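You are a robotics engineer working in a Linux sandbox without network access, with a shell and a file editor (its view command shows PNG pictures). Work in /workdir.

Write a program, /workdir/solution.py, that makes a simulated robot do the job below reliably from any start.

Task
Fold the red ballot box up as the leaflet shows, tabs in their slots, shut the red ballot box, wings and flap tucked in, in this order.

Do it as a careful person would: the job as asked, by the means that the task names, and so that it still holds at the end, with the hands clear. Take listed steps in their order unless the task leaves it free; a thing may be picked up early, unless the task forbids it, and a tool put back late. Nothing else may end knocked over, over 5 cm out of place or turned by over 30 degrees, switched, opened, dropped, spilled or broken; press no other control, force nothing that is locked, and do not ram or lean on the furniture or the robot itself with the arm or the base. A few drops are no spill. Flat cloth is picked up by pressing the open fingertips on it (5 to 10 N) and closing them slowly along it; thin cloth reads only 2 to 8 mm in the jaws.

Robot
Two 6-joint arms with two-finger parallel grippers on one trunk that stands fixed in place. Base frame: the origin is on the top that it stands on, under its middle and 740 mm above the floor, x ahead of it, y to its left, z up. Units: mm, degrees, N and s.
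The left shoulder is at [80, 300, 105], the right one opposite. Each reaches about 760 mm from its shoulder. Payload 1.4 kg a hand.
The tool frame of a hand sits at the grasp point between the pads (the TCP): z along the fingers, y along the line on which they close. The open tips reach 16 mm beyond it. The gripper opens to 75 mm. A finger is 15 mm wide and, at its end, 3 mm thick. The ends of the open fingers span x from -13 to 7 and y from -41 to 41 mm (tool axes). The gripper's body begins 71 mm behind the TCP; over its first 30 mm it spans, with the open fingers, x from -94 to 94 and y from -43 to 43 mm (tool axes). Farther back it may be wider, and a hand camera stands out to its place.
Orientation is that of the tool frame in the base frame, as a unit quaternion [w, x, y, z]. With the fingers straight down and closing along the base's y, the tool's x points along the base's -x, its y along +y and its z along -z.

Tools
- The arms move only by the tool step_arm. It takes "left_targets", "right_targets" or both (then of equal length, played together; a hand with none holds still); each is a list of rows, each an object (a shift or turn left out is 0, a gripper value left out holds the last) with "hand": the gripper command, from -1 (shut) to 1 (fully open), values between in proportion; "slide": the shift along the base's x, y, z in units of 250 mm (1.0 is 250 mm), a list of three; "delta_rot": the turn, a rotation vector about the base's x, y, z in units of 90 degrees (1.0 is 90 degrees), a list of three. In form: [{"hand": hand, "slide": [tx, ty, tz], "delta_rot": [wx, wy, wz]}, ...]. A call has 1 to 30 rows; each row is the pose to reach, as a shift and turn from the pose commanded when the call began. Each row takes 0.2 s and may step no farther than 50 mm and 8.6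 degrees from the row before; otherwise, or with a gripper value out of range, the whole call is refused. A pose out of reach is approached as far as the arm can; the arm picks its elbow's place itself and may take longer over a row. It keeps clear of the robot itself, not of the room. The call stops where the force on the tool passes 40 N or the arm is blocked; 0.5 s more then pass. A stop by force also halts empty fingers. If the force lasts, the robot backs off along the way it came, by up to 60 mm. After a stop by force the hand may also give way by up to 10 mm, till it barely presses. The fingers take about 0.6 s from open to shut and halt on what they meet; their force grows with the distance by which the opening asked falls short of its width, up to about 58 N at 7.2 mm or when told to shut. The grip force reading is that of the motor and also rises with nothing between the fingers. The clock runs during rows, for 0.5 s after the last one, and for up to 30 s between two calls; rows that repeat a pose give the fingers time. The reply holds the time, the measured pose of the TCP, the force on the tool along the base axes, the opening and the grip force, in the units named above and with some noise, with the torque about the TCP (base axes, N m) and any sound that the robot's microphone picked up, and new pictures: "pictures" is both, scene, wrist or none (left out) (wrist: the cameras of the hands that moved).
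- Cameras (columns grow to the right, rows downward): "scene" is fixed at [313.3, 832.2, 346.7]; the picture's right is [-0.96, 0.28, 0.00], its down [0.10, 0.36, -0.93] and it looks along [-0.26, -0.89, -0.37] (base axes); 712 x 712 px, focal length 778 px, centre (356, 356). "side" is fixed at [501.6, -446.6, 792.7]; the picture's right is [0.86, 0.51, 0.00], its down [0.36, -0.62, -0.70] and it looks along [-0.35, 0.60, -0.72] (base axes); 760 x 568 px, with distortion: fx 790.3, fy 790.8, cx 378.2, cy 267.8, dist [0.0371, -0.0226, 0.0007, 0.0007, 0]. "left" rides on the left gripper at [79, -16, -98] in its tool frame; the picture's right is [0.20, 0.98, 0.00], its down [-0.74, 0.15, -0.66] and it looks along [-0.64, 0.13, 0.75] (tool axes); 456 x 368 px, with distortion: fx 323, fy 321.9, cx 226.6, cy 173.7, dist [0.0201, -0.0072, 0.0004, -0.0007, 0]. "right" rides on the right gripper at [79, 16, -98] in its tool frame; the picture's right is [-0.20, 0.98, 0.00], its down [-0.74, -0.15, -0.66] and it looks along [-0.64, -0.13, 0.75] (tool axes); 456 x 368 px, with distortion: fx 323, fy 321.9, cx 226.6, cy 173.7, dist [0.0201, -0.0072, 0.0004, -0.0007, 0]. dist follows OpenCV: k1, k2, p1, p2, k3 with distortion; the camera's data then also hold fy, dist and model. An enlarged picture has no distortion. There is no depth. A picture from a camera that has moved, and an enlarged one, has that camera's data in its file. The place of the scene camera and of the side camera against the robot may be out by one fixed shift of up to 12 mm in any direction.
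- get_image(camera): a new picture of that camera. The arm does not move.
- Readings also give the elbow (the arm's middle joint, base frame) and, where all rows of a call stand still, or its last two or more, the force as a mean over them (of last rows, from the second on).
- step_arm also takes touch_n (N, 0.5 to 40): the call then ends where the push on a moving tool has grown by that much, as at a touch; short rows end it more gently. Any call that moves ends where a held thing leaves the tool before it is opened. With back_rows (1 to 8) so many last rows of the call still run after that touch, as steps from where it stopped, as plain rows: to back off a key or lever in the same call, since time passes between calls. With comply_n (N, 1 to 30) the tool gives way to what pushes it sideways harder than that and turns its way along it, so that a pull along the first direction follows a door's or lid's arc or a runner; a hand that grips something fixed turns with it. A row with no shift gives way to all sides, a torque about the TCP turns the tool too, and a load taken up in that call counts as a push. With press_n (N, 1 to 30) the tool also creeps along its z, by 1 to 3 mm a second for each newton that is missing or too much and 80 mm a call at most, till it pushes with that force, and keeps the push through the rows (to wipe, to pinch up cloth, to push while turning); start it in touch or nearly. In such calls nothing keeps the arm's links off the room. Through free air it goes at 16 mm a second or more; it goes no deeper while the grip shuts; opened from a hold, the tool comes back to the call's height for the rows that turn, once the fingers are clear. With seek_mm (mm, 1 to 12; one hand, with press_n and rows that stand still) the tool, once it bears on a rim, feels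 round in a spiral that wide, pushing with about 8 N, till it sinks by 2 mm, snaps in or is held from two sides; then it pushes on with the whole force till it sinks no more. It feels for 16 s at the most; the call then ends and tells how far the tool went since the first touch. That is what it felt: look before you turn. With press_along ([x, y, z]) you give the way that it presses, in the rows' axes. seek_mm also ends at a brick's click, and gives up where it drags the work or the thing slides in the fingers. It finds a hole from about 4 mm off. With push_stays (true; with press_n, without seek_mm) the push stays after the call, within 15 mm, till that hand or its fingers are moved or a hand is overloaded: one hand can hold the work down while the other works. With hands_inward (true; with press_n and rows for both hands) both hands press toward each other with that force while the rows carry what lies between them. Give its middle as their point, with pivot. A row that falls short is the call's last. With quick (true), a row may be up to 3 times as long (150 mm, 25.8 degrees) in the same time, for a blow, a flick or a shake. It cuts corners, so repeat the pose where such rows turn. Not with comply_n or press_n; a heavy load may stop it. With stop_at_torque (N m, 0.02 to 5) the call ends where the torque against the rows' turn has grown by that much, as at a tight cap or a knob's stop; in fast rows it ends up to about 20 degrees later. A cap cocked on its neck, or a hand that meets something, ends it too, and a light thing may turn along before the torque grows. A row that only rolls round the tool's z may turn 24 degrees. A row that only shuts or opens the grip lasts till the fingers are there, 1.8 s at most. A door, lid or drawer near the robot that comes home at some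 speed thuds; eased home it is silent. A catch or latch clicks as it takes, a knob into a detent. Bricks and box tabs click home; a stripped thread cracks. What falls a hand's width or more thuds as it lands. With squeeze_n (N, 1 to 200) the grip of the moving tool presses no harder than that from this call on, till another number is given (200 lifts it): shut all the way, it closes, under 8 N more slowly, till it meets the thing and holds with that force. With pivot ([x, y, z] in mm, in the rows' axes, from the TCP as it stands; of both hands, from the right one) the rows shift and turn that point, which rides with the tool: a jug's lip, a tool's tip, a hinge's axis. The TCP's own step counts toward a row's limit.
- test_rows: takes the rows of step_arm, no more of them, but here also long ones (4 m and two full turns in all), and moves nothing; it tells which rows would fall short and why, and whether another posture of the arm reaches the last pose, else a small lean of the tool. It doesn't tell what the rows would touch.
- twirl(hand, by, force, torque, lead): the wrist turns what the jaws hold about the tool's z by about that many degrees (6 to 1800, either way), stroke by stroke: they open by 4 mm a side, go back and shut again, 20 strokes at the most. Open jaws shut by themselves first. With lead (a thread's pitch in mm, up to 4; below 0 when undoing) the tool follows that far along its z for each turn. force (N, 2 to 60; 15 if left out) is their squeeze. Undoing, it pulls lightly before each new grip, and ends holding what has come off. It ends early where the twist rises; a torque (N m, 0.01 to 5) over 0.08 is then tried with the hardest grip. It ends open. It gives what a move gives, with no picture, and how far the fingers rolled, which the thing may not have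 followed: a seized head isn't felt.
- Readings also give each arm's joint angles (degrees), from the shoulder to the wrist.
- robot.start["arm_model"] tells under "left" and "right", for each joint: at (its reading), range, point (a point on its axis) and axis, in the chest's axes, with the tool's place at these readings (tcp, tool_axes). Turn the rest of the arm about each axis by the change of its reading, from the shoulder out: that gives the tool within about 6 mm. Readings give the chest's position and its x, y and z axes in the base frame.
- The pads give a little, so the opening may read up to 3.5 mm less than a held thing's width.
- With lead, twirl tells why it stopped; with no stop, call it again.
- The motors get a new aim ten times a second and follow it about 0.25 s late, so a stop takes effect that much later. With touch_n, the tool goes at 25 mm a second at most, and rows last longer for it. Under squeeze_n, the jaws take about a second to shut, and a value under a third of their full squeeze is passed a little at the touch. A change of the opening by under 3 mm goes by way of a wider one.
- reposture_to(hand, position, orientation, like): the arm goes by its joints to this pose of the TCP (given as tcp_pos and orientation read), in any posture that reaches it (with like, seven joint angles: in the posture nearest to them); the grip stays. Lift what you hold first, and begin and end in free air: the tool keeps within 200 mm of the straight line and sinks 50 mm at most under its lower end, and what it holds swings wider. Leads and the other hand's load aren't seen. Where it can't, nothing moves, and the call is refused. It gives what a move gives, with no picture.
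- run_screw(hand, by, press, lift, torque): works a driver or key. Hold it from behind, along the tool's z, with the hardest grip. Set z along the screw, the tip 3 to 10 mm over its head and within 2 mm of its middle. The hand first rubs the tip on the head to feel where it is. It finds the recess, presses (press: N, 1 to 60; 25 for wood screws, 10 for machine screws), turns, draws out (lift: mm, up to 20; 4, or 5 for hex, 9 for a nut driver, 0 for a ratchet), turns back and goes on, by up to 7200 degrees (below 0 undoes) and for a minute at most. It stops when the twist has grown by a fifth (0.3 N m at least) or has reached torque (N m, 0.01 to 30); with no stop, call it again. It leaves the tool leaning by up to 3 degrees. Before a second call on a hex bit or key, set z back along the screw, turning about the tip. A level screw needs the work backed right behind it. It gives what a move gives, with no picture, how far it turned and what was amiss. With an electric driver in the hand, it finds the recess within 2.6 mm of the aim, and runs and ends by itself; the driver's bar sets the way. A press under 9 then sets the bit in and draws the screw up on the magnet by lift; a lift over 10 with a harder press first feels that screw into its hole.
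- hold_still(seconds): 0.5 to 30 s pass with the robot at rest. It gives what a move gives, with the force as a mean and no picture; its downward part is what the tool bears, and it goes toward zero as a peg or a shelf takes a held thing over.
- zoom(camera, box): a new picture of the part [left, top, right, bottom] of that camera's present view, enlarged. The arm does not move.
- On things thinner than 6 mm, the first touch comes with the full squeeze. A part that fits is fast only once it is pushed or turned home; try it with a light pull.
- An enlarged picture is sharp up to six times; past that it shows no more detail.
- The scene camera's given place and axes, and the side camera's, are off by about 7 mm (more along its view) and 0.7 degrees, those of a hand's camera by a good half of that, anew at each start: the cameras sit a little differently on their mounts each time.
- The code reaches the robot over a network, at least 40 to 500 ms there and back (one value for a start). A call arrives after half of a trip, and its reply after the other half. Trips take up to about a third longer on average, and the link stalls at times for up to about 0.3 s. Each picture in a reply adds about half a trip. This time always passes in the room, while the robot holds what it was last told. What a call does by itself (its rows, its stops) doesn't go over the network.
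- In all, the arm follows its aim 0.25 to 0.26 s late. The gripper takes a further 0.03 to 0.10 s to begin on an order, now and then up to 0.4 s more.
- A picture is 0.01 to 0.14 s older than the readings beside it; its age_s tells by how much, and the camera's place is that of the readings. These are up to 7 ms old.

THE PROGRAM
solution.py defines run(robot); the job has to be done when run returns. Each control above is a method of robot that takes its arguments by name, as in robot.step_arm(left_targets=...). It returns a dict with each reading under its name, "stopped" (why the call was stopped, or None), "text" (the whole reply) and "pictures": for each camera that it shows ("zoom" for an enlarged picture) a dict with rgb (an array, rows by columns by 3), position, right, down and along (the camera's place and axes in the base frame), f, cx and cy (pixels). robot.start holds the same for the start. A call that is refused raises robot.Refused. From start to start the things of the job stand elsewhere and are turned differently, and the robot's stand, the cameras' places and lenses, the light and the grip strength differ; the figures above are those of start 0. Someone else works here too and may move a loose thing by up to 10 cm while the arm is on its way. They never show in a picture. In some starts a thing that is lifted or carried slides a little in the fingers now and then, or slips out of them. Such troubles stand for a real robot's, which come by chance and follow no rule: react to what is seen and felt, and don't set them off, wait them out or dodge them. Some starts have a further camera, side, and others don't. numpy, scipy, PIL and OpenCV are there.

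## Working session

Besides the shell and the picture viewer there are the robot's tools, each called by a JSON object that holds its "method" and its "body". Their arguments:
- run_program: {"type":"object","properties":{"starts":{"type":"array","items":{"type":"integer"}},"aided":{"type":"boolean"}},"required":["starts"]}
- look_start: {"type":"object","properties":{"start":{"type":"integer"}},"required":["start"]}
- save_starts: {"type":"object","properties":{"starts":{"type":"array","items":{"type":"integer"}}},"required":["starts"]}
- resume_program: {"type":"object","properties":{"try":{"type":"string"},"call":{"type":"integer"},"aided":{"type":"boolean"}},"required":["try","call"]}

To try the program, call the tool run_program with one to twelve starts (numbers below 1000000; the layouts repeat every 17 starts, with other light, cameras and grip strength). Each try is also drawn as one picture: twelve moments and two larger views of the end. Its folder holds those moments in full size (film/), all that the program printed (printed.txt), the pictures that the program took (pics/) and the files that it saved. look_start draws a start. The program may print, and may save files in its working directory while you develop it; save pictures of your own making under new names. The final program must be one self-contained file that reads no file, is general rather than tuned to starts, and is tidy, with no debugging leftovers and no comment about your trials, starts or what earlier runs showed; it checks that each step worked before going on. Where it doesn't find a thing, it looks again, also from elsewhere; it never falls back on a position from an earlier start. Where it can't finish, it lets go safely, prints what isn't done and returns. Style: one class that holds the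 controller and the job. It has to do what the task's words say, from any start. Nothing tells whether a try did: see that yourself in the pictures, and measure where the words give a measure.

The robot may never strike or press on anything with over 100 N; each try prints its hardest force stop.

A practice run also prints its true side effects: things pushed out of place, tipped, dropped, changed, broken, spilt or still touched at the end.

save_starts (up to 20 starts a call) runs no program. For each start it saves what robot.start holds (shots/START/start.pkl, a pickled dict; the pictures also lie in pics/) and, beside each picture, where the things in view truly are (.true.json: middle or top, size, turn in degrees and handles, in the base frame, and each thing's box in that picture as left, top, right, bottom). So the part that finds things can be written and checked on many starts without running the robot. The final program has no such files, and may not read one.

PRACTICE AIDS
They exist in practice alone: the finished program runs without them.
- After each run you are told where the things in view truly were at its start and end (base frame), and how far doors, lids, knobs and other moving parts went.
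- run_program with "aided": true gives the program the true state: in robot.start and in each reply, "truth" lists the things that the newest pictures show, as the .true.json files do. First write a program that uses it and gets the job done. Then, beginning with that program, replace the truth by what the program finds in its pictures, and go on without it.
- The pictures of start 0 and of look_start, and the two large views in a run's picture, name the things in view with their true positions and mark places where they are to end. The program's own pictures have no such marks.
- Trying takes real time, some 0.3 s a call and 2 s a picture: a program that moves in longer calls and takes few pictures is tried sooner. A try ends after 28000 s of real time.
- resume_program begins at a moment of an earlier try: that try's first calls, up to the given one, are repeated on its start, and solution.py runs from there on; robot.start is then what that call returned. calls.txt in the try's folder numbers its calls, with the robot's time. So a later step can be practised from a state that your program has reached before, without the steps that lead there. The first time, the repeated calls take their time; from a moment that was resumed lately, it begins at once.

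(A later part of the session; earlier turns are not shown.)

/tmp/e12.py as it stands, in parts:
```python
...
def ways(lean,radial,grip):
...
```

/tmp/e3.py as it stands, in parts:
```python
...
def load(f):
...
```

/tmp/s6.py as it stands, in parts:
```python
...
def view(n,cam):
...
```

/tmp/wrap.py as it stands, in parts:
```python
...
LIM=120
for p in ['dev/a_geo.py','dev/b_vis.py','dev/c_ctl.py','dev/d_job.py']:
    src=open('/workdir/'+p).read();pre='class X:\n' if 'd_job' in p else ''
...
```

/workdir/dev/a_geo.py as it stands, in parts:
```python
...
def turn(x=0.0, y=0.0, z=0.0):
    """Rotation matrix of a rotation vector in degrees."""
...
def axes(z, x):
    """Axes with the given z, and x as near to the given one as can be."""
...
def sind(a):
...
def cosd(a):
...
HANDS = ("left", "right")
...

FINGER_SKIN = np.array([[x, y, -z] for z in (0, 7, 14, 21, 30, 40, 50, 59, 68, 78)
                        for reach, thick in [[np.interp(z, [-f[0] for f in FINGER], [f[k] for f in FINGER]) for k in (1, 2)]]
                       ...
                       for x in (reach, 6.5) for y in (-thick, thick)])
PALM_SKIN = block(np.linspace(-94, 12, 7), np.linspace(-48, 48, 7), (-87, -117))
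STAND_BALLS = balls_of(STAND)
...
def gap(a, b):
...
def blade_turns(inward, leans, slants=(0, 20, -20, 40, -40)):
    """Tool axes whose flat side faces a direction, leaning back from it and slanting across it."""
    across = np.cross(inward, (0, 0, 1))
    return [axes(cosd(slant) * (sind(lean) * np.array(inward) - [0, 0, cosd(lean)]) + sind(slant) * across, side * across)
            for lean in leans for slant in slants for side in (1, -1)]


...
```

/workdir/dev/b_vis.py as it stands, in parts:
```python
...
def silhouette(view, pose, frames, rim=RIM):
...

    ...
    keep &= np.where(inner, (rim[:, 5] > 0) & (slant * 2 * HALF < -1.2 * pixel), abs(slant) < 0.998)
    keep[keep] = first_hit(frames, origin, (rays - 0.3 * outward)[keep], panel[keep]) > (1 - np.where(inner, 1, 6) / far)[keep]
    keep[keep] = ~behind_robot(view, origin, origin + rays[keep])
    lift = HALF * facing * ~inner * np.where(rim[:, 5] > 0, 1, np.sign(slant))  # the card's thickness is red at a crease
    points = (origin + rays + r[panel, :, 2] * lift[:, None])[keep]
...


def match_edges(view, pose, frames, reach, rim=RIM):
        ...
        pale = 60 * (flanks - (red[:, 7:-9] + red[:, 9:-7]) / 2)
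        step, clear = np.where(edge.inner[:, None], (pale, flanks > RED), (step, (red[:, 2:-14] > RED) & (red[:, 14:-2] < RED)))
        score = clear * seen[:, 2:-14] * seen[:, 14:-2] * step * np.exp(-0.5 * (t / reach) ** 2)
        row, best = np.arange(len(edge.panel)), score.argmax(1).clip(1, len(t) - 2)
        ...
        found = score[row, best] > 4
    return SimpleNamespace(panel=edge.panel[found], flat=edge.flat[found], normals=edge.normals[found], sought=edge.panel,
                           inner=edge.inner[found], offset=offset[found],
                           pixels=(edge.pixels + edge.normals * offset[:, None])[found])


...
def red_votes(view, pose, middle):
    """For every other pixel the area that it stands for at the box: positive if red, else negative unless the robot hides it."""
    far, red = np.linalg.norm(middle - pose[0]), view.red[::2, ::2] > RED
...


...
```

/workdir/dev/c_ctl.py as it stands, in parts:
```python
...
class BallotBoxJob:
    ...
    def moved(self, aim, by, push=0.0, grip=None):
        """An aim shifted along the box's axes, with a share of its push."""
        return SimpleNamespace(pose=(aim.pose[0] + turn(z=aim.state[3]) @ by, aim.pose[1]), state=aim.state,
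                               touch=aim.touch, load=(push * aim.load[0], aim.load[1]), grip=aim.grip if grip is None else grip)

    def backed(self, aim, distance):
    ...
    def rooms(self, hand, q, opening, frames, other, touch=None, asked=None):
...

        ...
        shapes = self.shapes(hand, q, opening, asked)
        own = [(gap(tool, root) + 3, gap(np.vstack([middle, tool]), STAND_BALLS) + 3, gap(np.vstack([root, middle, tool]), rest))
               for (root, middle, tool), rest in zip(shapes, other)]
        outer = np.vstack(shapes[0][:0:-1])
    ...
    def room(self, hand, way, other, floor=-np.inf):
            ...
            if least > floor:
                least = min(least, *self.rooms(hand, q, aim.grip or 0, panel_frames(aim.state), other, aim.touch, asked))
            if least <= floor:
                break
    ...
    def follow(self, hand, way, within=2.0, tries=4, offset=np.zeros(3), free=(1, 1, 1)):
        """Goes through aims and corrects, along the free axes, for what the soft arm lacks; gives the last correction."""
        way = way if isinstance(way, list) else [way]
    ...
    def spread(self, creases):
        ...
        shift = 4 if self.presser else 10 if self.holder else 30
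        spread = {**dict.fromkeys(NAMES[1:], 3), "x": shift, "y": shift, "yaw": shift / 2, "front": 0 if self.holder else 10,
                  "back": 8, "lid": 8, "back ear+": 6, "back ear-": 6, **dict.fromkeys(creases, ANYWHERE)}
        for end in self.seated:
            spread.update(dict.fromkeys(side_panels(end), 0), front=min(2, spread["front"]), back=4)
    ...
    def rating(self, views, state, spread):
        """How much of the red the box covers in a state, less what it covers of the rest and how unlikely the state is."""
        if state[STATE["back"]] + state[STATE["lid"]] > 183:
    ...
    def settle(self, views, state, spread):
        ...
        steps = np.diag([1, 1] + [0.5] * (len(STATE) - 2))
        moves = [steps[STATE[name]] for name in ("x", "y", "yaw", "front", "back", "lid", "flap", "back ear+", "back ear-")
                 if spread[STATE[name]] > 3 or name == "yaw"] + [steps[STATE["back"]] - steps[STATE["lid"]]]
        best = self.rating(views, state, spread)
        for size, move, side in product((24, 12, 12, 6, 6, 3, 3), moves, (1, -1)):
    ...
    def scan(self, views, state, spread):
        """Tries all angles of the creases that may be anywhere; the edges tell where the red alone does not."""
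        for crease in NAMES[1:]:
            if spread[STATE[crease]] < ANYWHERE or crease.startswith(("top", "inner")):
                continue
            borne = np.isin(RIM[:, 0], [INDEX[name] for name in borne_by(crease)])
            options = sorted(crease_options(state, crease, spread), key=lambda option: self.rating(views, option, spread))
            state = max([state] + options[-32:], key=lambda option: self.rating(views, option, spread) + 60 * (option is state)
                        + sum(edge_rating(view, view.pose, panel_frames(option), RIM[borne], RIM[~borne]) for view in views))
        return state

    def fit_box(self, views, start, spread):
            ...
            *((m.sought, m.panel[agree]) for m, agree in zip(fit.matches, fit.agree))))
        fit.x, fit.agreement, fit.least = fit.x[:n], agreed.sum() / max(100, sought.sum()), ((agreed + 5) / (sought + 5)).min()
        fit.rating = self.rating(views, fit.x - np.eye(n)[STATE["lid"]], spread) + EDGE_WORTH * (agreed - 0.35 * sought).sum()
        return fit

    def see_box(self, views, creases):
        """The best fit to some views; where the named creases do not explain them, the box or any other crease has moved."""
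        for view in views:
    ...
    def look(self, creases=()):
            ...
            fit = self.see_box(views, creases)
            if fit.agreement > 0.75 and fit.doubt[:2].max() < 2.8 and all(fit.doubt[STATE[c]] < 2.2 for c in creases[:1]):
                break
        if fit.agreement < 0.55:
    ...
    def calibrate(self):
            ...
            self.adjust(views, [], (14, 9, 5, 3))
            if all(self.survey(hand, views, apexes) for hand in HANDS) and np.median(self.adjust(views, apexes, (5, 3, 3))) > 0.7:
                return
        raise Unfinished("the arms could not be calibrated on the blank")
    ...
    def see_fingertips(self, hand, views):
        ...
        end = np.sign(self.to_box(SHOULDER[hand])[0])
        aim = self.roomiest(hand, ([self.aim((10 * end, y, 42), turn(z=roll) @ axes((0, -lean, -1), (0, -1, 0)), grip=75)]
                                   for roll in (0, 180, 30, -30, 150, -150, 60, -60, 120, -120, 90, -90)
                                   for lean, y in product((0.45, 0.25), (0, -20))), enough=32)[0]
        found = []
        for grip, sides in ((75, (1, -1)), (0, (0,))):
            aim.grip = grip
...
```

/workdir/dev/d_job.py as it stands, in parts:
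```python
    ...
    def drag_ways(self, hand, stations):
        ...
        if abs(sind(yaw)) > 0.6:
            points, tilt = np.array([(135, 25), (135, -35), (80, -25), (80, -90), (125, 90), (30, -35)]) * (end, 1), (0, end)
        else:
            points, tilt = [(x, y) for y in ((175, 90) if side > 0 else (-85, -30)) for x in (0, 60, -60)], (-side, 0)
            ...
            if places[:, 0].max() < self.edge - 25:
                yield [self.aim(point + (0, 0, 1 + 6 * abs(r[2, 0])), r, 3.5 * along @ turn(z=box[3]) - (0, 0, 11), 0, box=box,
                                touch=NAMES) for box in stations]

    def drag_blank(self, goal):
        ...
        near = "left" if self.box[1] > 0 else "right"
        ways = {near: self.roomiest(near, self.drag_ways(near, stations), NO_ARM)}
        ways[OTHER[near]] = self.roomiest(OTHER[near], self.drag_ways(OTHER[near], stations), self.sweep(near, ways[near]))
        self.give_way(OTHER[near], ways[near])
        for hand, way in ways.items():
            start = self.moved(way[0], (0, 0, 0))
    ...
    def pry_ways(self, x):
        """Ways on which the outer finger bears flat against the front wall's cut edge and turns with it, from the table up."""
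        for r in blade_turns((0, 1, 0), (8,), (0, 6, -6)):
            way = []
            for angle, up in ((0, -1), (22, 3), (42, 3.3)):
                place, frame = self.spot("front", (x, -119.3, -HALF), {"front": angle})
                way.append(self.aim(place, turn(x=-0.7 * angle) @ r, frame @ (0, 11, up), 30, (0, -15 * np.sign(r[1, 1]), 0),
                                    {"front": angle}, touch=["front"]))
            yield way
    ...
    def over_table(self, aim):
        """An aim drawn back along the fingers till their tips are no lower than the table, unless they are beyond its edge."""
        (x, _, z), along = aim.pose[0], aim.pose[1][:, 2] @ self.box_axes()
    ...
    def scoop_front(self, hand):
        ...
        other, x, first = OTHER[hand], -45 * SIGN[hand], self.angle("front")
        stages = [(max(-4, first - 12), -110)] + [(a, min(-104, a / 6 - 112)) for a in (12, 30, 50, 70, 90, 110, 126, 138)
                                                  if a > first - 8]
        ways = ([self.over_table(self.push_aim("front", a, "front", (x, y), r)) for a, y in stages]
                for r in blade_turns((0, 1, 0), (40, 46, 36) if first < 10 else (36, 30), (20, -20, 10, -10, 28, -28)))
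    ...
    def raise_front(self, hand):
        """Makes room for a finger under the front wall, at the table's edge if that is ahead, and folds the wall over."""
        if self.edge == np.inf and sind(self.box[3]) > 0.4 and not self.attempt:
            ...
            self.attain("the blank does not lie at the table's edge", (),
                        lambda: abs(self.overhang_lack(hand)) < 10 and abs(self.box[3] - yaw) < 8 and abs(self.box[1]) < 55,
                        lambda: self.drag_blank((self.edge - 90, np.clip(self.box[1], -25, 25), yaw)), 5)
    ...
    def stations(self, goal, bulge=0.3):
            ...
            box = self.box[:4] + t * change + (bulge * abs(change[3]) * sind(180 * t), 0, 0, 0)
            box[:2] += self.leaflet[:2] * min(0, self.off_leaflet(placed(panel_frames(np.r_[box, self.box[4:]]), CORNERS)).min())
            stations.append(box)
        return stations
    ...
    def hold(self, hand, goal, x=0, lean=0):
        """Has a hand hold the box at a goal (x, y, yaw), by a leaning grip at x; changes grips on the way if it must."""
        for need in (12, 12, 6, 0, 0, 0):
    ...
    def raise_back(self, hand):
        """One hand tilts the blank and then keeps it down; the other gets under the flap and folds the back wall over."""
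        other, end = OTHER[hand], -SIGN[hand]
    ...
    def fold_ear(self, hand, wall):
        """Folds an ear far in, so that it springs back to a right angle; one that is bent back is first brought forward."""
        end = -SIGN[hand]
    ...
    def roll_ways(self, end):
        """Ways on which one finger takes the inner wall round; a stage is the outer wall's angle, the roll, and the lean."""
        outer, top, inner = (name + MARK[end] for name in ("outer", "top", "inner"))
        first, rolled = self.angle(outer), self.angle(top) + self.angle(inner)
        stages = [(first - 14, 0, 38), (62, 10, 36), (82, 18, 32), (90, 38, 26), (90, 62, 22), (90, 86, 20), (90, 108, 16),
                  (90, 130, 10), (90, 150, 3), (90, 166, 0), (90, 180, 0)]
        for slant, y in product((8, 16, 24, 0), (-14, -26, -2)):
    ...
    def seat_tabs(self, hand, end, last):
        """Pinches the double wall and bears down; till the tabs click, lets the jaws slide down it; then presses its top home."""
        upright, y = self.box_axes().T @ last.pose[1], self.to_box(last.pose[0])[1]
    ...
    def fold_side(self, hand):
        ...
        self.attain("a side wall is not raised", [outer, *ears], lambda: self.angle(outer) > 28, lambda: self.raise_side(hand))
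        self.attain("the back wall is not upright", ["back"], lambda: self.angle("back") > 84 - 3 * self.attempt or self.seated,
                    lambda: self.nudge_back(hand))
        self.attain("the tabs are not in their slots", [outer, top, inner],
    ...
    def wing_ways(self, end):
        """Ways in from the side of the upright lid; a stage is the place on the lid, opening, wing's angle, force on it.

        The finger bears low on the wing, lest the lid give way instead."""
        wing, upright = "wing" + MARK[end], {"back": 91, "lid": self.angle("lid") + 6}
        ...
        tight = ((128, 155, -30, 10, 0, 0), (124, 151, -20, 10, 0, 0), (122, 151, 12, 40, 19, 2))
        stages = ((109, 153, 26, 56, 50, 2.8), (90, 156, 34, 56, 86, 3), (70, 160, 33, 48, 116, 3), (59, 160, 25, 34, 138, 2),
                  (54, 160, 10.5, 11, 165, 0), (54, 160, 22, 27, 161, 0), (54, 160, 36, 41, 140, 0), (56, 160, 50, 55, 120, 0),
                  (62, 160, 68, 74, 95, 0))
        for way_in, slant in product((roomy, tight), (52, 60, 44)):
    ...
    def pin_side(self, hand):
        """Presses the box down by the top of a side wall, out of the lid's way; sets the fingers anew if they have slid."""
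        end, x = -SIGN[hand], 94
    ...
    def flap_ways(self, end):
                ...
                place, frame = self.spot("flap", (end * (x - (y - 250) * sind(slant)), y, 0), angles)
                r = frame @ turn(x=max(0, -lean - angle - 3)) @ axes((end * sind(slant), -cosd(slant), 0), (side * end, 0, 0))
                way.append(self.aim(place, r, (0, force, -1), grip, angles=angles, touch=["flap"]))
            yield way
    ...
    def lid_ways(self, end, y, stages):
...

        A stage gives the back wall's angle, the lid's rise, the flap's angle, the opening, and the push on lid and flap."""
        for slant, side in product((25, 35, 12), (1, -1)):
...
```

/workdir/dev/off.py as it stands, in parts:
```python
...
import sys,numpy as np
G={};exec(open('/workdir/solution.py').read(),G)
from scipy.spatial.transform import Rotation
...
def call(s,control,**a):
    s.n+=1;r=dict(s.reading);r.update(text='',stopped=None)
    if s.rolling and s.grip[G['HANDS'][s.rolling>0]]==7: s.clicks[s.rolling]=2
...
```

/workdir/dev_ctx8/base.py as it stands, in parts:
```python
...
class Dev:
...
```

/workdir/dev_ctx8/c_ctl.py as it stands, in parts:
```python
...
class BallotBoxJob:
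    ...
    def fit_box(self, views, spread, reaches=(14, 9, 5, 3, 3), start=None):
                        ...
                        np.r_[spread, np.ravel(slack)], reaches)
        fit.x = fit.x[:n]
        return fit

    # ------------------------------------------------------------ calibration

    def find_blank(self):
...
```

```bash
cd /workdir; cat > /tmp/tidy.py <<'E'
def edit(p,*pairs):
    s=open(p).read()
    for a,b in pairs:
        assert s.count(a)==1,(p,a,s.count(a))
        s=s.replace(a,b)
    open(p,'w').write(s)
s=open('dev/a_geo.py').read()
old=s[s.index('FINGER_SKIN = np.array('):s.index('PALM_SKIN =')]
edit('dev/a_geo.py',
(old,'''def finger_cuts(depths):
    """(z, reach, thickness) of a finger at some distances behind its tip."""
    z, reach, thick = np.transpose(FINGER)
    return [(-d, np.interp(d, -z, reach), np.interp(d, -z, thick)) for d in depths]


FINGER_SKIN = np.array([[x, y, z] for z, reach, thick in finger_cuts((0, 7, 14, 21, 30, 40, 50, 59, 68, 78))
                        for x in np.linspace(reach, 6.5, 2 + int(-reach / 14)) for y in (0, thick)])
BLADE_SKIN = np.array([[x, y, z] for z, reach, thick in finger_cuts(range(0, 69, 2))
                       for x in (reach, 6.5) for y in (-thick, thick)])
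'''),
('''    across = np.cross(inward, (0, 0, 1))
    return [axes(cosd(slant) * (sind(lean) * np.array(inward) - [0, 0, cosd(lean)]) + sind(slant) * across, side * across)
''','''    inward, across = np.array(inward), np.cross(inward, (0, 0, 1))
    return [axes(cosd(slant) * (sind(lean) * inward - [0, 0, cosd(lean)]) + sind(slant) * across, side * across)
'''))
edit('dev/b_vis.py',
('''    keep[keep] = first_hit(frames, origin, (rays - 0.3 * outward)[keep], panel[keep]) > (1 - np.where(inner, 1, 6) / far)[keep]
''','''    unhidden = 1 - np.where(inner, 1, 6) / far
    keep[keep] = first_hit(frames, origin, (rays - 0.3 * outward)[keep], panel[keep]) > unhidden[keep]
'''),
("# the card's thickness is red at a crease","# a crease's thickness is red too"),
('''        step, clear = np.where(edge.inner[:, None], (pale, flanks > RED), (step, (red[:, 2:-14] > RED) & (red[:, 14:-2] < RED)))
''','''        red_ends = (red[:, 2:-14] > RED) & (red[:, 14:-2] < RED)
        step, clear = np.where(edge.inner[:, None], (pale, flanks > RED), (step, red_ends))
'''),
('''normals=edge.normals[found], sought=edge.panel,
                           inner=edge.inner[found], offset''','''normals=edge.normals[found],
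                           sought=edge.panel, inner=edge.inner[found], offset'''),
('For every other pixel the area that it stands for at the box: positive if red, else negative unless the robot hides it.','For every other pixel its area at the box: positive if red, else negative unless the robot hides it.'),
)
edit('dev/c_ctl.py',
('''state=aim.state,
                               touch=aim.touch, load=(push * aim.load[0], aim.load[1]), grip=aim.grip if grip is None else grip)''','''state=aim.state,
                               touch=aim.touch, load=(push * aim.load[0], aim.load[1]),
                               grip=aim.grip if grip is None else grip)'''),
('''gap(np.vstack([root, middle, tool]), rest))
               for (root''','''gap(np.vstack([root, middle, tool]), rest)) for (root'''),
('''                least = min(least, *self.rooms(hand, q, aim.grip or 0, panel_frames(aim.state), other, aim.touch, asked))
''','''                frames = panel_frames(aim.state)
                least = min(least, *self.rooms(hand, q, aim.grip or 0, frames, other, aim.touch, asked))
'''),
('Goes through aims and corrects, along the free axes, for what the soft arm lacks; gives the last correction.','Goes through aims, making up along the free axes for what the soft arm lacks; gives the last correction.'),
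('''"yaw": shift / 2, "front": 0 if self.holder else 10,
                  "back": 8, "lid": 8, "back ear+": 6, "back ear-": 6, **dict''','''"yaw": shift / 2,
                  "front": 0 if self.holder else 10, "back": 8, "lid": 8, "back ear+": 6, "back ear-": 6,
                  **dict'''),
('How much of the red the box covers in a state, less what it covers of the rest and how unlikely the state is.','How much red the box covers in a state, less what else it covers and how unlikely the state is.'),
('''        moves = [steps[STATE[name]] for name in ("x", "y", "yaw", "front", "back", "lid", "flap", "back ear+", "back ear-")
                 if spread[STATE[name]] > 3 or name == "yaw"] + [steps[STATE["back"]] - steps[STATE["lid"]]]
''','''        names = ("x", "y", "yaw", "front", "back", "lid", "flap", "back ear+", "back ear-")
        moves = [steps[STATE[name]] for name in names if spread[STATE[name]] > 3 or name == "yaw"]
        moves.append(steps[STATE["back"]] - steps[STATE["lid"]])
'''),
('''        for crease in NAMES[1:]:
            if spread[STATE[crease]] < ANYWHERE''','''        def by_red(option):
            return self.rating(views, option, spread)

        def by_edges(option):
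            frames = panel_frames(option)
            return sum(edge_rating(view, view.pose, frames, RIM[borne], RIM[~borne]) for view in views)

        for crease in NAMES[1:]:
            if spread[STATE[crease]] < ANYWHERE'''),
('''key=lambda option: self.rating(views, option, spread))
            state = max([state] + options[-32:], key=lambda option: self.rating(views, option, spread) + 60 * (option is state)
                        + sum(edge_rating(view, view.pose, panel_frames(option), RIM[borne], RIM[~borne]) for view in views))
''','''key=by_red)[-32:]
            state = max([state] + options, key=lambda option: by_red(option) + 60 * (option is state) + by_edges(option))
'''.replace('state = max([state] + options, key=lambda option: by_red(option) + 60 * (option is state) + by_edges(option))','state = max([state] + options, key=lambda o: by_red(o) + 60 * (o is state) + by_edges(o))')),
('''        fit.x, fit.agreement, fit.least = fit.x[:n], agreed.sum() / max(100, sought.sum()), ((agreed + 5) / (sought + 5)).min()
        fit.rating = self.rating(views, fit.x - np.eye(n)[STATE["lid"]], spread) + EDGE_WORTH * (agreed - 0.35 * sought).sum()
''','''        fit.x = fit.x[:n]
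        fit.agreement, fit.least = agreed.sum() / max(100, sought.sum()), ((agreed + 5) / (sought + 5)).min()
        fit.rating = (self.rating(views, fit.x - np.eye(n)[STATE["lid"]], spread)
                      + EDGE_WORTH * (agreed - 0.35 * sought).sum())
'''),
('The best fit to some views; where the named creases do not explain them, the box or any other crease has moved.','The best fit to some views; if the named creases do not explain them, the box or another crease has moved.'),
('''            if fit.agreement > 0.75 and fit.doubt[:2].max() < 2.8 and all(fit.doubt[STATE[c]] < 2.2 for c in creases[:1]):
''','''            sure = fit.doubt[:2].max() < 2.8 and all(fit.doubt[STATE[c]] < 2.2 for c in creases[:1])
            if sure and fit.agreement > 0.75:
'''),
('''            if all(self.survey(hand, views, apexes) for hand in HANDS) and np.median(self.adjust(views, apexes, (5, 3, 3))) > 0.7:
''','''            usable = all(self.survey(hand, views, apexes) for hand in HANDS)
            if usable and np.median(self.adjust(views, apexes, (5, 3, 3))) > 0.7:
'''),
('''        aim = self.roomiest(hand, ([self.aim((10 * end, y, 42), turn(z=roll) @ axes((0, -lean, -1), (0, -1, 0)), grip=75)]
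                                   for roll in (0, 180, 30, -30, 150, -150, 60, -60, 120, -120, 90, -90)
                                   for lean, y in product((0.45, 0.25), (0, -20))), enough=32)[0]
        found = []
''','''        ways = ([self.aim((10 * end, y, 42), turn(z=roll) @ axes((0, -lean, -1), (0, -1, 0)), grip=75)]
                for roll in (0, 180, 30, -30, 150, -150, 60, -60, 120, -120, 90, -90)
                for lean, y in product((0.45, 0.25), (0, -20)))
        aim, found = self.roomiest(hand, ways, enough=32)[0], []
'''),
)
edit('dev/d_job.py',
('''            points, tilt = np.array([(135, 25), (135, -35), (80, -25), (80, -90), (125, 90), (30, -35)]) * (end, 1), (0, end)
''','''            points = np.array([(135, 25), (135, -35), (80, -25), (80, -90), (125, 90), (30, -35)]) * (end, 1)
            tilt = (0, end)
'''),
('''(0, 0, 11), 0, box=box,
                                touch=NAMES)''','''(0, 0, 11), 0,
                                box=box, touch=NAMES)'''),
('''        ways = {near: self.roomiest(near, self.drag_ways(near, stations), NO_ARM)}
        ways[OTHER[near]] = self.roomiest(OTHER[near], self.drag_ways(OTHER[near], stations), self.sweep(near, ways[near]))
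        self.give_way(OTHER[near], ways[near])
''','''        far, ways = OTHER[near], {near: self.roomiest(near, self.drag_ways(near, stations), NO_ARM)}
        ways[far] = self.roomiest(far, self.drag_ways(far, stations), self.sweep(near, ways[near]))
        self.give_way(far, ways[near])
'''),
("Ways on which the outer finger bears flat against the front wall's cut edge and turns with it, from the table up.","Ways on which the outer finger bears flat against the front wall's cut edge and turns up with it."),
('''30, (0, -15 * np.sign(r[1, 1]), 0),
                                    {"front": angle}''','''30,
                                    (0, -15 * np.sign(r[1, 1]), 0), {"front": angle}'''),
("An aim drawn back along the fingers till their tips are no lower than the table, unless they are beyond its edge.","An aim drawn back along the fingers till their tips clear the table, unless they are beyond its edge."),
('''        stages = [(max(-4, first - 12), -110)] + [(a, min(-104, a / 6 - 112)) for a in (12, 30, 50, 70, 90, 110, 126, 138)
                                                  if a > first - 8]
''','''        stages = [(max(-4, first - 12), -110)]
        stages += [(a, min(-104, a / 6 - 112)) for a in (12, 30, 50, 70, 90, 110, 126, 138) if a > first - 8]
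'''),
("Makes room for a finger under the front wall, at the table's edge if that is ahead, and folds the wall over.","Makes room for a finger under the front wall, at the table's edge if that is ahead, and folds it over."),
('''lambda: abs(self.overhang_lack(hand)) < 10 and abs(self.box[3] - yaw) < 8 and abs(self.box[1]) < 55,''','''lambda: (abs(self.overhang_lack(hand)) < 10 and abs(self.box[3] - yaw) < 8
                                 and abs(self.box[1]) < 55),'''),
('''            box[:2] += self.leaflet[:2] * min(0, self.off_leaflet(placed(panel_frames(np.r_[box, self.box[4:]]), CORNERS)).min())
''','''            corners = placed(panel_frames(np.r_[box, self.box[4:]]), CORNERS)
            box[:2] += self.leaflet[:2] * min(0, self.off_leaflet(corners).min())
'''),
('''            way = []
            for box in stations:
                aim = self.aim((x, -56.5, 24), axes((sind(lean), 0, -cosd(lean)), (side, 0, 0)), grip=44''','''            way, r = [], axes((sind(lean), 0, -cosd(lean)), (side, 0, 0))
            for box in stations:
                aim = self.aim((x, -56.5, 24), r, grip=44'''),
("Has a hand hold the box at a goal (x, y, yaw), by a leaning grip at x; changes grips on the way if it must.","Has a hand hold the box at a goal (x, y, yaw), by a leaning grip at x; changes grips if it must."),
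("One hand tilts the blank and then keeps it down; the other gets under the flap and folds the back wall over.","One hand tilts the blank, then keeps it down; the other gets under the flap and folds the back wall over."),
("Folds an ear far in, so that it springs back to a right angle; one that is bent back is first brought forward.","Folds an ear far in, to spring back to a right angle; one that is bent back is first brought forward."),
("Ways on which one finger takes the inner wall round; a stage is the outer wall's angle, the roll, and the lean.","Ways on which one finger takes the inner wall round; a stage is the outer wall's angle, roll and lean."),
('''(90, 86, 20), (90, 108, 16),
                  (90, 130, 10)''','''(90, 86, 20),
                  (90, 108, 16), (90, 130, 10)'''),
("Pinches the double wall and bears down; till the tabs click, lets the jaws slide down it; then presses its top home.","Pinches the double wall and bears down, ever harder till the tabs click; then presses its top home."),
('''["back"], lambda: self.angle("back") > 84 - 3 * self.attempt or self.seated,
                    lambda: self.nudge_back(hand))''','''["back"],
                    lambda: self.angle("back") > 84 - 3 * self.attempt or self.seated, lambda: self.nudge_back(hand))'''),
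('''Ways in from the side of the upright lid; a stage is the place on the lid, opening, wing's angle, force on it.

        The finger bears low on the wing, lest the lid give way instead."""''','''Ways in from the side of the upright lid; the finger bears low on the wing, lest the lid give way instead.

        A stage gives the place on the lid, the opening, the wing's angle and the push on it."""'''),
('''(70, 160, 33, 48, 116, 3), (59, 160, 25, 34, 138, 2),
                  (54, 160, 10.5, 11, 165, 0), (54, 160, 22, 27, 161, 0), (54, 160, 36, 41, 140, 0), (56, 160, 50, 55, 120, 0),
                  (62''','''(70, 160, 33, 48, 116, 3),
                  (59, 160, 25, 34, 138, 2), (54, 160, 10.5, 11, 165, 0), (54, 160, 22, 27, 161, 0),
                  (54, 160, 36, 41, 140, 0), (56, 160, 50, 55, 120, 0), (62'''),
("Presses the box down by the top of a side wall, out of the lid's way; sets the fingers anew if they have slid.","Presses the box down by the top of a side wall, clear of the lid; sets the fingers anew if they have slid."),
('''                r = frame @ turn(x=max(0, -lean - angle - 3)) @ axes((end * sind(slant), -cosd(slant), 0), (side * end, 0, 0))
''','''                r = (frame @ turn(x=max(0, -lean - angle - 3))
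                     @ axes((end * sind(slant), -cosd(slant), 0), (side * end, 0, 0)))
'''),
("A stage gives the back wall's angle, the lid's rise, the flap's angle, the opening, and the push on lid and flap.","A stage gives the back wall's angle, the lid's rise, the flap's angle, the opening, and the push on each."),
)
E
cat > /tmp/rows.py <<'E'
# hash of everything commanded in a dry run
import sys,hashlib
src=open('/workdir/dev/off.py').read().replace("    s.n+=1;r=dict","    H.update(repr((control,a)).encode());s.n+=1;r=dict").replace("/workdir/solution.py",sys.argv.pop(1))
H=hashlib.md5();exec(src);print('HASH',H.hexdigest())
E
./mk 014_start11 cal; cp solution.py /tmp/before.py; python3 /tmp/tidy.py && python3 /tmp/wrap.py w && ./mk 014_start11 cal && cp solution.py /tmp/after.py && (python3 /tmp/rows.py /tmp/before.py 4 | tail -2 & python3 /tmp/rows.py /tmp/after.py 4 | tail -2; wait; python3 /tmp/rows.py /tmp/before.py 2 | tail -2 & python3 /tmp/rows.py /tmp/after.py 2 | tail -2; wait)
```

```text
/workdir/runs/014_start11/ck_cal.pkl call 50
 root) + 3, gap(np.vstack([middle, tool]), STAND_BALLS) + 3, // gap(np.vstack([root, middle, tool]), rest)) for (root, middle, tool),  16
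                     view.rods += [(a, b, size + margin - 3) // for a, b, size in arm_rods(hand, q, errors[hand])[:9 if own else 12]] 26
urn [((v.pose[0] + e[:3], v.pose[1] @ turn(*e[3:])), frames) // for v, e in zip(views, x[n:].reshape(-1, 6))] 20
lank could not be turned", (), lambda: self.stands_at(goal), // lambda: self.drag_blank(goal), 7) 24
274), (20, 270), (38, 266), (56, 262), (74, 258), (92, 250)) // if a > self.angle("back") - 30] 19
 a, "back", (x, 111), r, {"lid": min(0, 125 - a)}, ["lid"]), // (0, 0, 0), push) 31
      way = [self.push_aim(outer, a, inner, (x * end, y), r) // for a, x in ((9, 216), (28, 213), (50, 210), (72, 208), (92, 205))] 19
and: [self.moved(a, (12 * end, 0, -8)) for a in way[:-4:-1]] // + [self.moved(way[-3], (45 * end, 0, -10))]}) 21
not raised", [outer, *ears], lambda: self.angle(outer) > 28, // lambda: self.raise_side(hand)) 20
:, 1] @ lid[:, 2]) * grip / 2, 0), {wing: angle, **upright}, // touch=[wing, "lid"]) 28
is not raised", ["front"], lambda: self.angle("front") > 55, // lambda: self.raise_front(first)) 20
", [wing], lambda: self.angle(wing) > 84 - 2 * self.attempt, // lambda: self.fold_wing(hand)) 24
/workdir/runs/014_start11/ck_cal.pkl call 50
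DONE n 437 t 971.3999999999979 real 44
HASH e05f629d6dbea6b4b58e6bd255abc3f4
DONE n 437 t 971.3999999999979 real 45
HASH e05f629d6dbea6b4b58e6bd255abc3f4
DONE n 413 t 897.3999999999978 real 43
HASH dc4fb43960025c83d1b4386c018a2e91
DONE n 413 t 897.3999999999978 real 44
HASH dc4fb43960025c83d1b4386c018a2e91
```

```bash
cd /workdir; ./mkfinal; cat > /tmp/v.py <<'E'
import sys,pickle,numpy as np
from types import SimpleNamespace
G={};exec(open(sys.argv[1]).read(),G)
st=pickle.load(open('/workdir/shots/2711/start.pkl','rb'))
r=SimpleNamespace(start=st,Refused=KeyError,get_image=lambda camera:{'pictures':st['pictures'],'text':''})
s=G['BallotBoxJob'](r);s.find_blank();v=[s.picture(c) for c in s.fixed];s.adjust(v,[],(14,9,5,3))
f=s.see_box(v,['front','back ear+']);print(np.round(f.x,4).tolist(),f.agreement,f.least,round(f.rating,2))
E
python3 /tmp/v.py solution.py & python3 /tmp/v.py dev/solution_074.py; wait; wc solution.py; awk 'length>120' solution.py | wc -l; grep -n 'trace\|print(\|open(\|truth' solution.py; grep -n '#' solution.py | cut -c1-150 | sed 's/  */ /g'; tail -45 solution.py
```

```text
[221.5773, -9.2679, 0.0, 72.9075, 0.0, 0.0, 0.534, 0.14, -0.2618, -0.2541, 0.1242, -0.2178, 0.0081, 0.1332, 0.118, 0.0911, 0.0431, 0.38, -0.1135, 0.1056, 0.1244, 0.3164] 0.9575757575757575 0.7272727272727273 119516.38
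[221.5773, -9.2679, 0.0, 72.9075, 0.0, 0.0, 0.534, 0.14, -0.2618, -0.2541, 0.1242, -0.2178, 0.0081, 0.1332, 0.118, 0.0911, 0.0431, 0.38, -0.1135, 0.1056, 0.1244, 0.3164] 0.9575757575757575 0.7272727272727273 119516.38
  1952  13430 103966 solution.py
0
1898:                print(f"Trouble: {trouble}.")
1945:            print("The ballot box is folded and shut.")
1948:            print(f"Not done, the ballot box is not folded and shut: {trouble}.")
18:# ---------------------------------------------------------------- rotations
54:# ---------------------------------------------------------------- the arms
55:# A tool pose is (place of the middle of the fingertips, axes).
65:TIP = 16.0 # fingertips beyond the TCP
66:GIVE = np.degrees(1 / np.array([80, 80, 80, 10, 10, 10.0])) # servo, degrees per N m
67:FLEX = np.array([0.09, 0.09, 0.08, 0.9, 1.3, 0.9]) # behind the motors, degrees per N m
148:# One finger, from its tip back: (z, how far it reaches toward -x, thickness).
154:# The mast and the plates under the arms, as rods (end, end, radius).
214:SWEEP = np.array([6, 6, 5.5, 4.5, 3.5, 1.8]) # about how far the hand goes, mm per degree of each joint
277:# ---------------------------------------------------------------- the box
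278:# Box axes: x along the floor, y toward the lid, z up. Panels are given as they lie in the flat blank:
279:# (parent, point on the crease, direction of the crease, outline).
313: "front ear": 62, "back ear": 62} # N mm at which a crease yields
314:MARK = {1: "+", -1: "-"} # the ends of the box
315:HALF = 1.5 # half the card's thickness
316:ROLLED = (90, 85, 95, 90, 90) # the angles of a finished side's panels
378:# The state of the box: x, y, z, yaw, tilt about its x and y, then the angle of every crease.
380:ANYWHERE = 25 # the spread of a crease whose angle is not known
432:# ---------------------------------------------------------------- pictures
433:# A camera pose is (place, axes with the columns right, down, along).
435:RED = 0.2 # share of red above which a pixel is card
436:EDGE_WORTH = 30 # a sample of an edge that is found counts as much as so many square millimetres of red
498: slant = (outward * r[panel, :, 2]).sum(1) * facing # below zero where the card's thickness shows
505: lift = HALF * facing * ~inner * np.where(rim[:, 5] > 0, 1, np.sign(slant)) # a crease's thickness is red too
661: VIEWS = ((80, 50), (50, 64), (92, 22)) # a hand camera's heading from straight ahead, and its dip
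668: self.edge = np.inf # x of the table's far edge
669: self.leaflet = np.array([0, 0, 0, np.inf]) # a plane that nothing may pass
670: self.error = {h: np.zeros(18) for h in HANDS} # stand, joint offsets, camera mount
672: self.holder = self.handle = None # the hand that grips the front wall, and its pose there
673: self.presser = None # the hand that keeps the box down by a side wall
674: self.rolling = None # the end whose side wall is being rolled
675: self.clicks = dict.fromkeys(MARK, 0) # how many tabs have clicked home at each end
676: self.unsure = set() # the hands whose commanded pose is not known
680: self.load = {h: (np.zeros(3), np.zeros(3)) for h in HANDS} # force, and where on the tool
689: # ------------------------------------------------------------ readings
765: # ------------------------------------------------------------ motion
940: # ------------------------------------------------------------ looking
1103: # ------------------------------------------------------------ calibration
1273: # ------------------------------------------------------------ pressing and pushing
1332: # ------------------------------------------------------------ the front wall
1461: # ------------------------------------------------------------ the front wall as a handle
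1561: # ------------------------------------------------------------ the back wall
1601: # ------------------------------------------------------------ ears and side walls
1684: if rolled > 70: # curled over already: the outer finger sets the wall upright first
1749: # ------------------------------------------------------------ wings, flap and lid
1789: slid = end * self.tip(hand)[0] - 88 # under this load the fingers read some millimetres inward
1872: wide = np.interp(flap, (59, 69), (75, 55)) # so that the front finger lands on the flap, not beyond its end
1887: # ------------------------------------------------------------ the job
            self.leaflet = np.array([*away[:2], -0.5, away @ self.to_base((0, 300, 0))])
            right ^= abs(away[1]) > 0.3
        return "right" if right else "left"

    def fold_up(self, first):
        """Front wall, back wall, then at each end the ears and the side wall over them."""
        self.attain("the front wall is not raised", ["front"], lambda: self.angle("front") > 55,
                    lambda: self.raise_front(first))
        self.attain("the back wall is not raised", ["back", "front", "lid", "back ear+", "back ear-"],
                    lambda: self.angle("back") > 83.5 - 1.5 * self.attempt,
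                    lambda: self.raise_back(first))
        for hand in (OTHER[first], first):
            if -SIGN[hand] not in self.seated:
                self.fold_side(hand)

    def shut(self, first):
        """Wings, flap and lid; then the hands go clear and look at the result."""
        for hand in (first, OTHER[first]):
            wing = "wing" + MARK[-SIGN[hand]]
            self.attain("a wing is not folded in", [wing], lambda: self.angle(wing) > 84 - 2 * self.attempt,
                        lambda: self.fold_wing(hand))
        hand = OTHER[first]
        self.attain("the flap is not folded", ["flap"], lambda: self.angle("flap") > 42, lambda: self.crease_flap(hand))
        self.attain("the lid is not folded", ["lid"], lambda: self.rise() < 58, lambda: self.crease_lid(hand))
        self.attain("the lid is not shut", ["lid", "flap"], lambda: self.rise() < 4, lambda: self.shut_lid(hand))
        self.lift_off(first, (-20 * SIGN[first], 0, 40))
        self.look(["lid"])
        if self.rise() > 10:
            raise Unfinished("the lid has not stayed shut")

    def work(self):
        """Does the whole job, or lets go and tells what is not done."""
        try:
            self.calibrate()
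            first = self.survey_place()
            self.fold_up(first)
            self.shut(first)
            print("The ballot box is folded and shut.")
        except (Unfinished, ValueError) as trouble:
            self.withdraw()
            print(f"Not done, the ballot box is not folded and shut: {trouble}.")


def run(robot):
    BallotBoxJob(robot).work()
```

```bash
cd /workdir; cp solution.py dev/final_077.py
```

```text
(no output)
```

{"method": "run_program", "body": {"starts": [100,101,102,103,104,105,106,107,108,109,110,111]}}

```text
start 100: the program ran to its end; ended at 1290 s after 589 calls; force stops 1, the hardest at 40 N; side effects: none; picture: runs/077_start100/film.png
truly, at the start (base frame, mm): red ballot box middle [158.0, -35.0, 2.0], turned 79.0 degrees; red ballot box left front ear middle [220.0, -169.0, 2.0], turned to -0.0 degrees (shut 90.0, open 0.0); red ballot box right inner wall middle [196.0, 160.0, 2.0], turned to 0.0 degrees (shut 90.0, open 0.0); red ballot box right front ear middle [266.0, 66.0, 2.0], turned to -0.0 degrees (shut 90.0, open 0.0); red ballot box right wall top middle [190.0, 127.0, 2.0], turned to 0.0 degrees (shut 90.0, open 0.0); red ballot box left inner wall middle [120.0, -230.0, 2.0], turned to 0.0 degrees (shut 90.0, open 0.0); red ballot box front wall middle [244.0, -52.0, 2.0], turned to 0.0 degrees (shut 90.0, open 0.0); red ballot box left wall top middle [126.0, -197.0, 2.0], turned to 0.0 degrees (shut 90.0, open 0.0); red ballot box right outer wall middle [183.0, 93.0, 2.0], turned to -0.0 degrees (shut 90.0, open 0.0); red ballot box left outer wall middle [133.0, -163.0, 2.0], turned to -0.0 degrees (shut 90.0, open 0.0); red ballot box right back ear middle [96.0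, 99.0, 2.0], turned to -0.0 degrees (shut 90.0, open 0.0); red ballot box left back ear middle [50.0, -136.0, 2.0], turned to 0.0 degrees (shut 90.0, open 0.0); red ballot box back wall middle [71.0, -18.0, 2.0], turned to -0.0 degrees (shut 90.0, open 0.0); red ballot box right lid wing middle [8.0, 107.0, 2.0], turned to 0.0 degrees (shut 90.0, open 0.0)
truly, at the end (base frame, mm): red ballot box middle [238.0, -2.0, 2.0], turned -93.0 degrees; red ballot box right wall top middle [234.0, -97.0, 64.0], turned to 94.0 degrees (shut 90.0, open 0.0); red ballot box right outer wall middle [234.0, -100.0, 33.0], turned to 89.6 degrees (shut 90.0, open 0.0); red ballot box right lid wing middle [236.0, -89.0, 39.0], turned to 88.2 degrees (shut 90.0, open 0.0); red ballot box right inner wall middle [234.0, -93.0, 33.0], turned to 86.1 degrees (shut 90.0, open 0.0); red ballot box left wall top middle [243.0, 94.0, 65.0], turned to 82.2 degrees (shut 90.0, open 0.0); red ballot box left outer wall middle [243.0, 97.0, 33.0], turned to 89.6 degrees (shut 90.0, open 0.0); red ballot box left inner wall middle [242.0, 90.0, 34.0], turned to 97.1 degrees (shut 90.0, open 0.0); red ballot box left lid wing middle [244.0, 86.0, 39.0], turned to 89.1 degrees (shut 90.0, open 0.0); red ballot box lid middle [239.0, -2.0, 62.0], turned to 91.9 degrees (shut 90.0, open 0.0); red ballot box back wall middle [295.0, -4.0, 33.0], turned to 90.4 degrees (shut 90.0, open 0.0); red ballot box tuck flap middle [185.0, 1.0, 32.0], turned to 87.6 degrees (shut 90.0, open 0.0); red ballot box front wall middle [182.0, 1.0, 33.0], turned to 90.0 degrees (shut 90.0, open 0.0); white plug middle [-35.0, 501.0, 7.0], turned 90.0 degrees
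truly, parts that move: red ballot box left front ear turns from 90 (shut) to 0 (open) degrees: -0 at the start, -2.3 to 163.9 on the way, 89.5 at the end; red ballot box right inner wall turns from 90 (shut) to 0 (open) degrees: 0 at the start, 0 to 110.1 on the way, 86.1 at the end; red ballot box right front ear turns from 90 (shut) to 0 (open) degrees: -0 at the start, -2.3 to 156.9 on the way, 90 at the end; red ballot box right wall top turns from 90 (shut) to 0 (open) degrees: 0 at the start, 0 to 98.4 on the way, 94 at the end; red ballot box left inner wall turns from 90 (shut) to 0 (open) degrees: 0 at the start, 0 to 110.4 on the way, 97.1 at the end; red ballot box front wall turns from 90 (shut) to 0 (open) degrees: 0 at the start, 0 to 135.7 on the way, 90 at the end; red ballot box left wall top turns from 90 (shut) to 0 (open) degrees: 0 at the start, 0 to 99.4 on the way, 82.2 at the end; red ballot box right outer wall turns from 90 (shut) to 0 (open) degrees: -0 at the start, -0.1 to 90.4 on the way, 89.6 at the end
The ballot box is folded and shut.

start 101: the program ran to its end; ended at 1204 s after 564 calls; force stops 0; side effects: none; picture: runs/077_start101/film.png
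truly, at the start (base frame, mm): red ballot box middle [167.0, 83.0, 2.0], turned 89.0 degrees; red ballot box right front ear middle [255.0, 202.0, 2.0], turned to -0.0 degrees (shut 90.0, open 0.0); red ballot box right inner wall middle [169.0, 282.0, 2.0], turned to 0.0 degrees (shut 90.0, open 0.0); red ballot box right wall top middle [169.0, 248.0, 2.0], turned to 0.0 degrees (shut 90.0, open 0.0); red ballot box right outer wall middle [168.0, 213.0, 2.0], turned to -0.0 degrees (shut 90.0, open 0.0); red ballot box front wall middle [255.0, 82.0, 2.0], turned to 0.0 degrees (shut 90.0, open 0.0); red ballot box left inner wall middle [165.0, -116.0, 2.0], turned to 0.0 degrees (shut 90.0, open 0.0); red ballot box left front ear middle [253.0, -38.0, 2.0], turned to -0.0 degrees (shut 90.0, open 0.0); red ballot box left wall top middle [165.0, -82.0, 2.0], turned to 0.0 degrees (shut 90.0, open 0.0); red ballot box right back ear middle [82.0, 204.0, 2.0], turned to -0.0 degrees (shut 90.0, open 0.0); red ballot box left outer wall middle [166.0, -47.0, 2.0], turned to -0.0 degrees (shut 90.0, open 0.0); red ballot box back wall middle [79.0, 84.0, 2.0], turned to -0.0 degrees (shut 90.0, open 0.0); red ballot box left back ear middle [79.0, -36.0, 2.0], turned to 0.0 degrees (shut 90.0, open 0.0); red ballot box right lid wing middle [-7.0, 195.0, 2.0], turned to 0.0 degrees (shut 90.0, open 0.0)
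truly, at the end (base frame, mm): red ballot box middle [239.0, 3.0, 2.0], turned -92.0 degrees; red ballot box left wall top middle [242.0, 98.0, 65.0], turned to 83.3 degrees (shut 90.0, open 0.0); red ballot box right wall top middle [235.0, -92.0, 64.0], turned to 93.8 degrees (shut 90.0, open 0.0); red ballot box right outer wall middle [235.0, -95.0, 33.0], turned to 89.6 degrees (shut 90.0, open 0.0); red ballot box left outer wall middle [242.0, 101.0, 33.0], turned to 89.6 degrees (shut 90.0, open 0.0); red ballot box right lid wing middle [238.0, -85.0, 39.0], turned to 88.3 degrees (shut 90.0, open 0.0); red ballot box right inner wall middle [235.0, -89.0, 33.0], turned to 86.2 degrees (shut 90.0, open 0.0); red ballot box left lid wing middle [244.0, 90.0, 39.0], turned to 89.1 degrees (shut 90.0, open 0.0); red ballot box left inner wall middle [242.0, 94.0, 34.0], turned to 96.0 degrees (shut 90.0, open 0.0); red ballot box lid middle [240.0, 3.0, 62.0], turned to 92.3 degrees (shut 90.0, open 0.0); red ballot box back wall middle [295.0, 1.0, 33.0], turned to 90.0 degrees (shut 90.0, open 0.0); red ballot box tuck flap middle [185.0, 5.0, 32.0], turned to 87.2 degrees (shut 90.0, open 0.0); red ballot box front wall middle [182.0, 5.0, 33.0], turned to 90.4 degrees (shut 90.0, open 0.0)
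truly, parts that move: red ballot box right front ear turns from 90 (shut) to 0 (open) degrees: -0 at the start, -1.9 to 158.7 on the way, 90 at the end; red ballot box right inner wall turns from 90 (shut) to 0 (open) degrees: 0 at the start, 0 to 111.4 on the way, 86.2 at the end; red ballot box right wall top turns from 90 (shut) to 0 (open) degrees: 0 at the start, 0 to 98.8 on the way, 93.8 at the end; red ballot box right outer wall turns from 90 (shut) to 0 (open) degrees: -0 at the start, -0 to 90.4 on the way, 89.6 at the end; red ballot box front wall turns from 90 (shut) to 0 (open) degrees: 0 at the start, 0 to 135.4 on the way, 90.4 at the end; red ballot box left inner wall turns from 90 (shut) to 0 (open) degrees: 0 at the start, 0 to 97.6 on the way, 96 at the end; red ballot box left front ear turns from 90 (shut) to 0 (open) degrees: -0 at the start, -1.7 to 163.7 on the way, 89.5 at the end; red ballot box left wall top turns from 90 (shut) to 0 (open) degrees: 0 at the start, 0 to 99.2 on the way, 83.3 at the end
Trouble: stopped in row 2 (left hand): the arm was blocked (hand on something outside); the commanded pose is now the measured one.
The ballot box is folded and shut.

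start 102: the program ran to its end; ended at 1229 s after 558 calls; force stops 0; side effects: none; picture: runs/077_start102/film.png
truly, at the start (base frame, mm): red ballot box middle [216.0, 196.0, 2.0], turned 118.0 degrees; red ballot box front wall middle [293.0, 237.0, 2.0], turned to 0.0 degrees (shut 90.0, open 0.0); red ballot box right front ear middle [236.0, 342.0, 2.0], turned to -0.0 degrees (shut 90.0, open 0.0); red ballot box left front ear middle [349.0, 131.0, 2.0], turned to -0.0 degrees (shut 90.0, open 0.0); red ballot box right outer wall middle [154.0, 310.0, 2.0], turned to -0.0 degrees (shut 90.0, open 0.0); red ballot box left outer wall middle [277.0, 81.0, 2.0], turned to -0.0 degrees (shut 90.0, open 0.0); red ballot box right wall top middle [138.0, 341.0, 2.0], turned to 0.0 degrees (shut 90.0, open 0.0); red ballot box left wall top middle [293.0, 50.0, 2.0], turned to 0.0 degrees (shut 90.0, open 0.0); red ballot box right inner wall middle [122.0, 371.0, 2.0], turned to 0.0 degrees (shut 90.0, open 0.0); red ballot box left inner wall middle [310.0, 20.0, 2.0], turned to 0.0 degrees (shut 90.0, open 0.0); red ballot box back wall middle [138.0, 154.0, 2.0], turned to -0.0 degrees (shut 90.0, open 0.0); red ballot box right back ear middle [83.0, 260.0, 2.0], turned to -0.0 degrees (shut 90.0, open 0.0); red ballot box left back ear middle [196.0, 49.0, 2.0], turned to 0.0 degrees (shut 90.0, open 0.0); red ballot box lid middle [61.0, 113.0, 2.0], turned to -0.0 degrees (shut 90.0, open 0.0); red ballot box right lid wing middle [10.0, 210.0, 2.0], turned to 0.0 degrees (shut 90.0, open 0.0); red ballot box left lid wing middle [114.0, 16.0, 2.0], turned to 0.0 degrees (shut 90.0, open 0.0)
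truly, at the end (base frame, mm): red ballot box middle [237.0, -2.0, 2.0], turned -87.0 degrees; red ballot box right wall top middle [241.0, -97.0, 65.0], turned to 80.5 degrees (shut 90.0, open 0.0); red ballot box left wall top middle [232.0, 93.0, 64.0], turned to 94.5 degrees (shut 90.0, open 0.0); red ballot box right outer wall middle [241.0, -100.0, 33.0], turned to 89.6 degrees (shut 90.0, open 0.0); red ballot box right inner wall middle [241.0, -93.0, 35.0], turned to 98.8 degrees (shut 90.0, open 0.0); red ballot box right lid wing middle [243.0, -89.0, 39.0], turned to 89.1 degrees (shut 90.0, open 0.0); red ballot box left outer wall middle [232.0, 97.0, 33.0], turned to 89.6 degrees (shut 90.0, open 0.0); red ballot box left lid wing middle [235.0, 86.0, 39.0], turned to 88.0 degrees (shut 90.0, open 0.0); red ballot box left inner wall middle [233.0, 90.0, 33.0], turned to 85.8 degrees (shut 90.0, open 0.0); red ballot box lid middle [237.0, -2.0, 62.0], turned to 92.0 degrees (shut 90.0, open 0.0); red ballot box back wall middle [293.0, 1.0, 33.0], turned to 90.3 degrees (shut 90.0, open 0.0); red ballot box front wall middle [181.0, -4.0, 33.0], turned to 90.1 degrees (shut 90.0, open 0.0)
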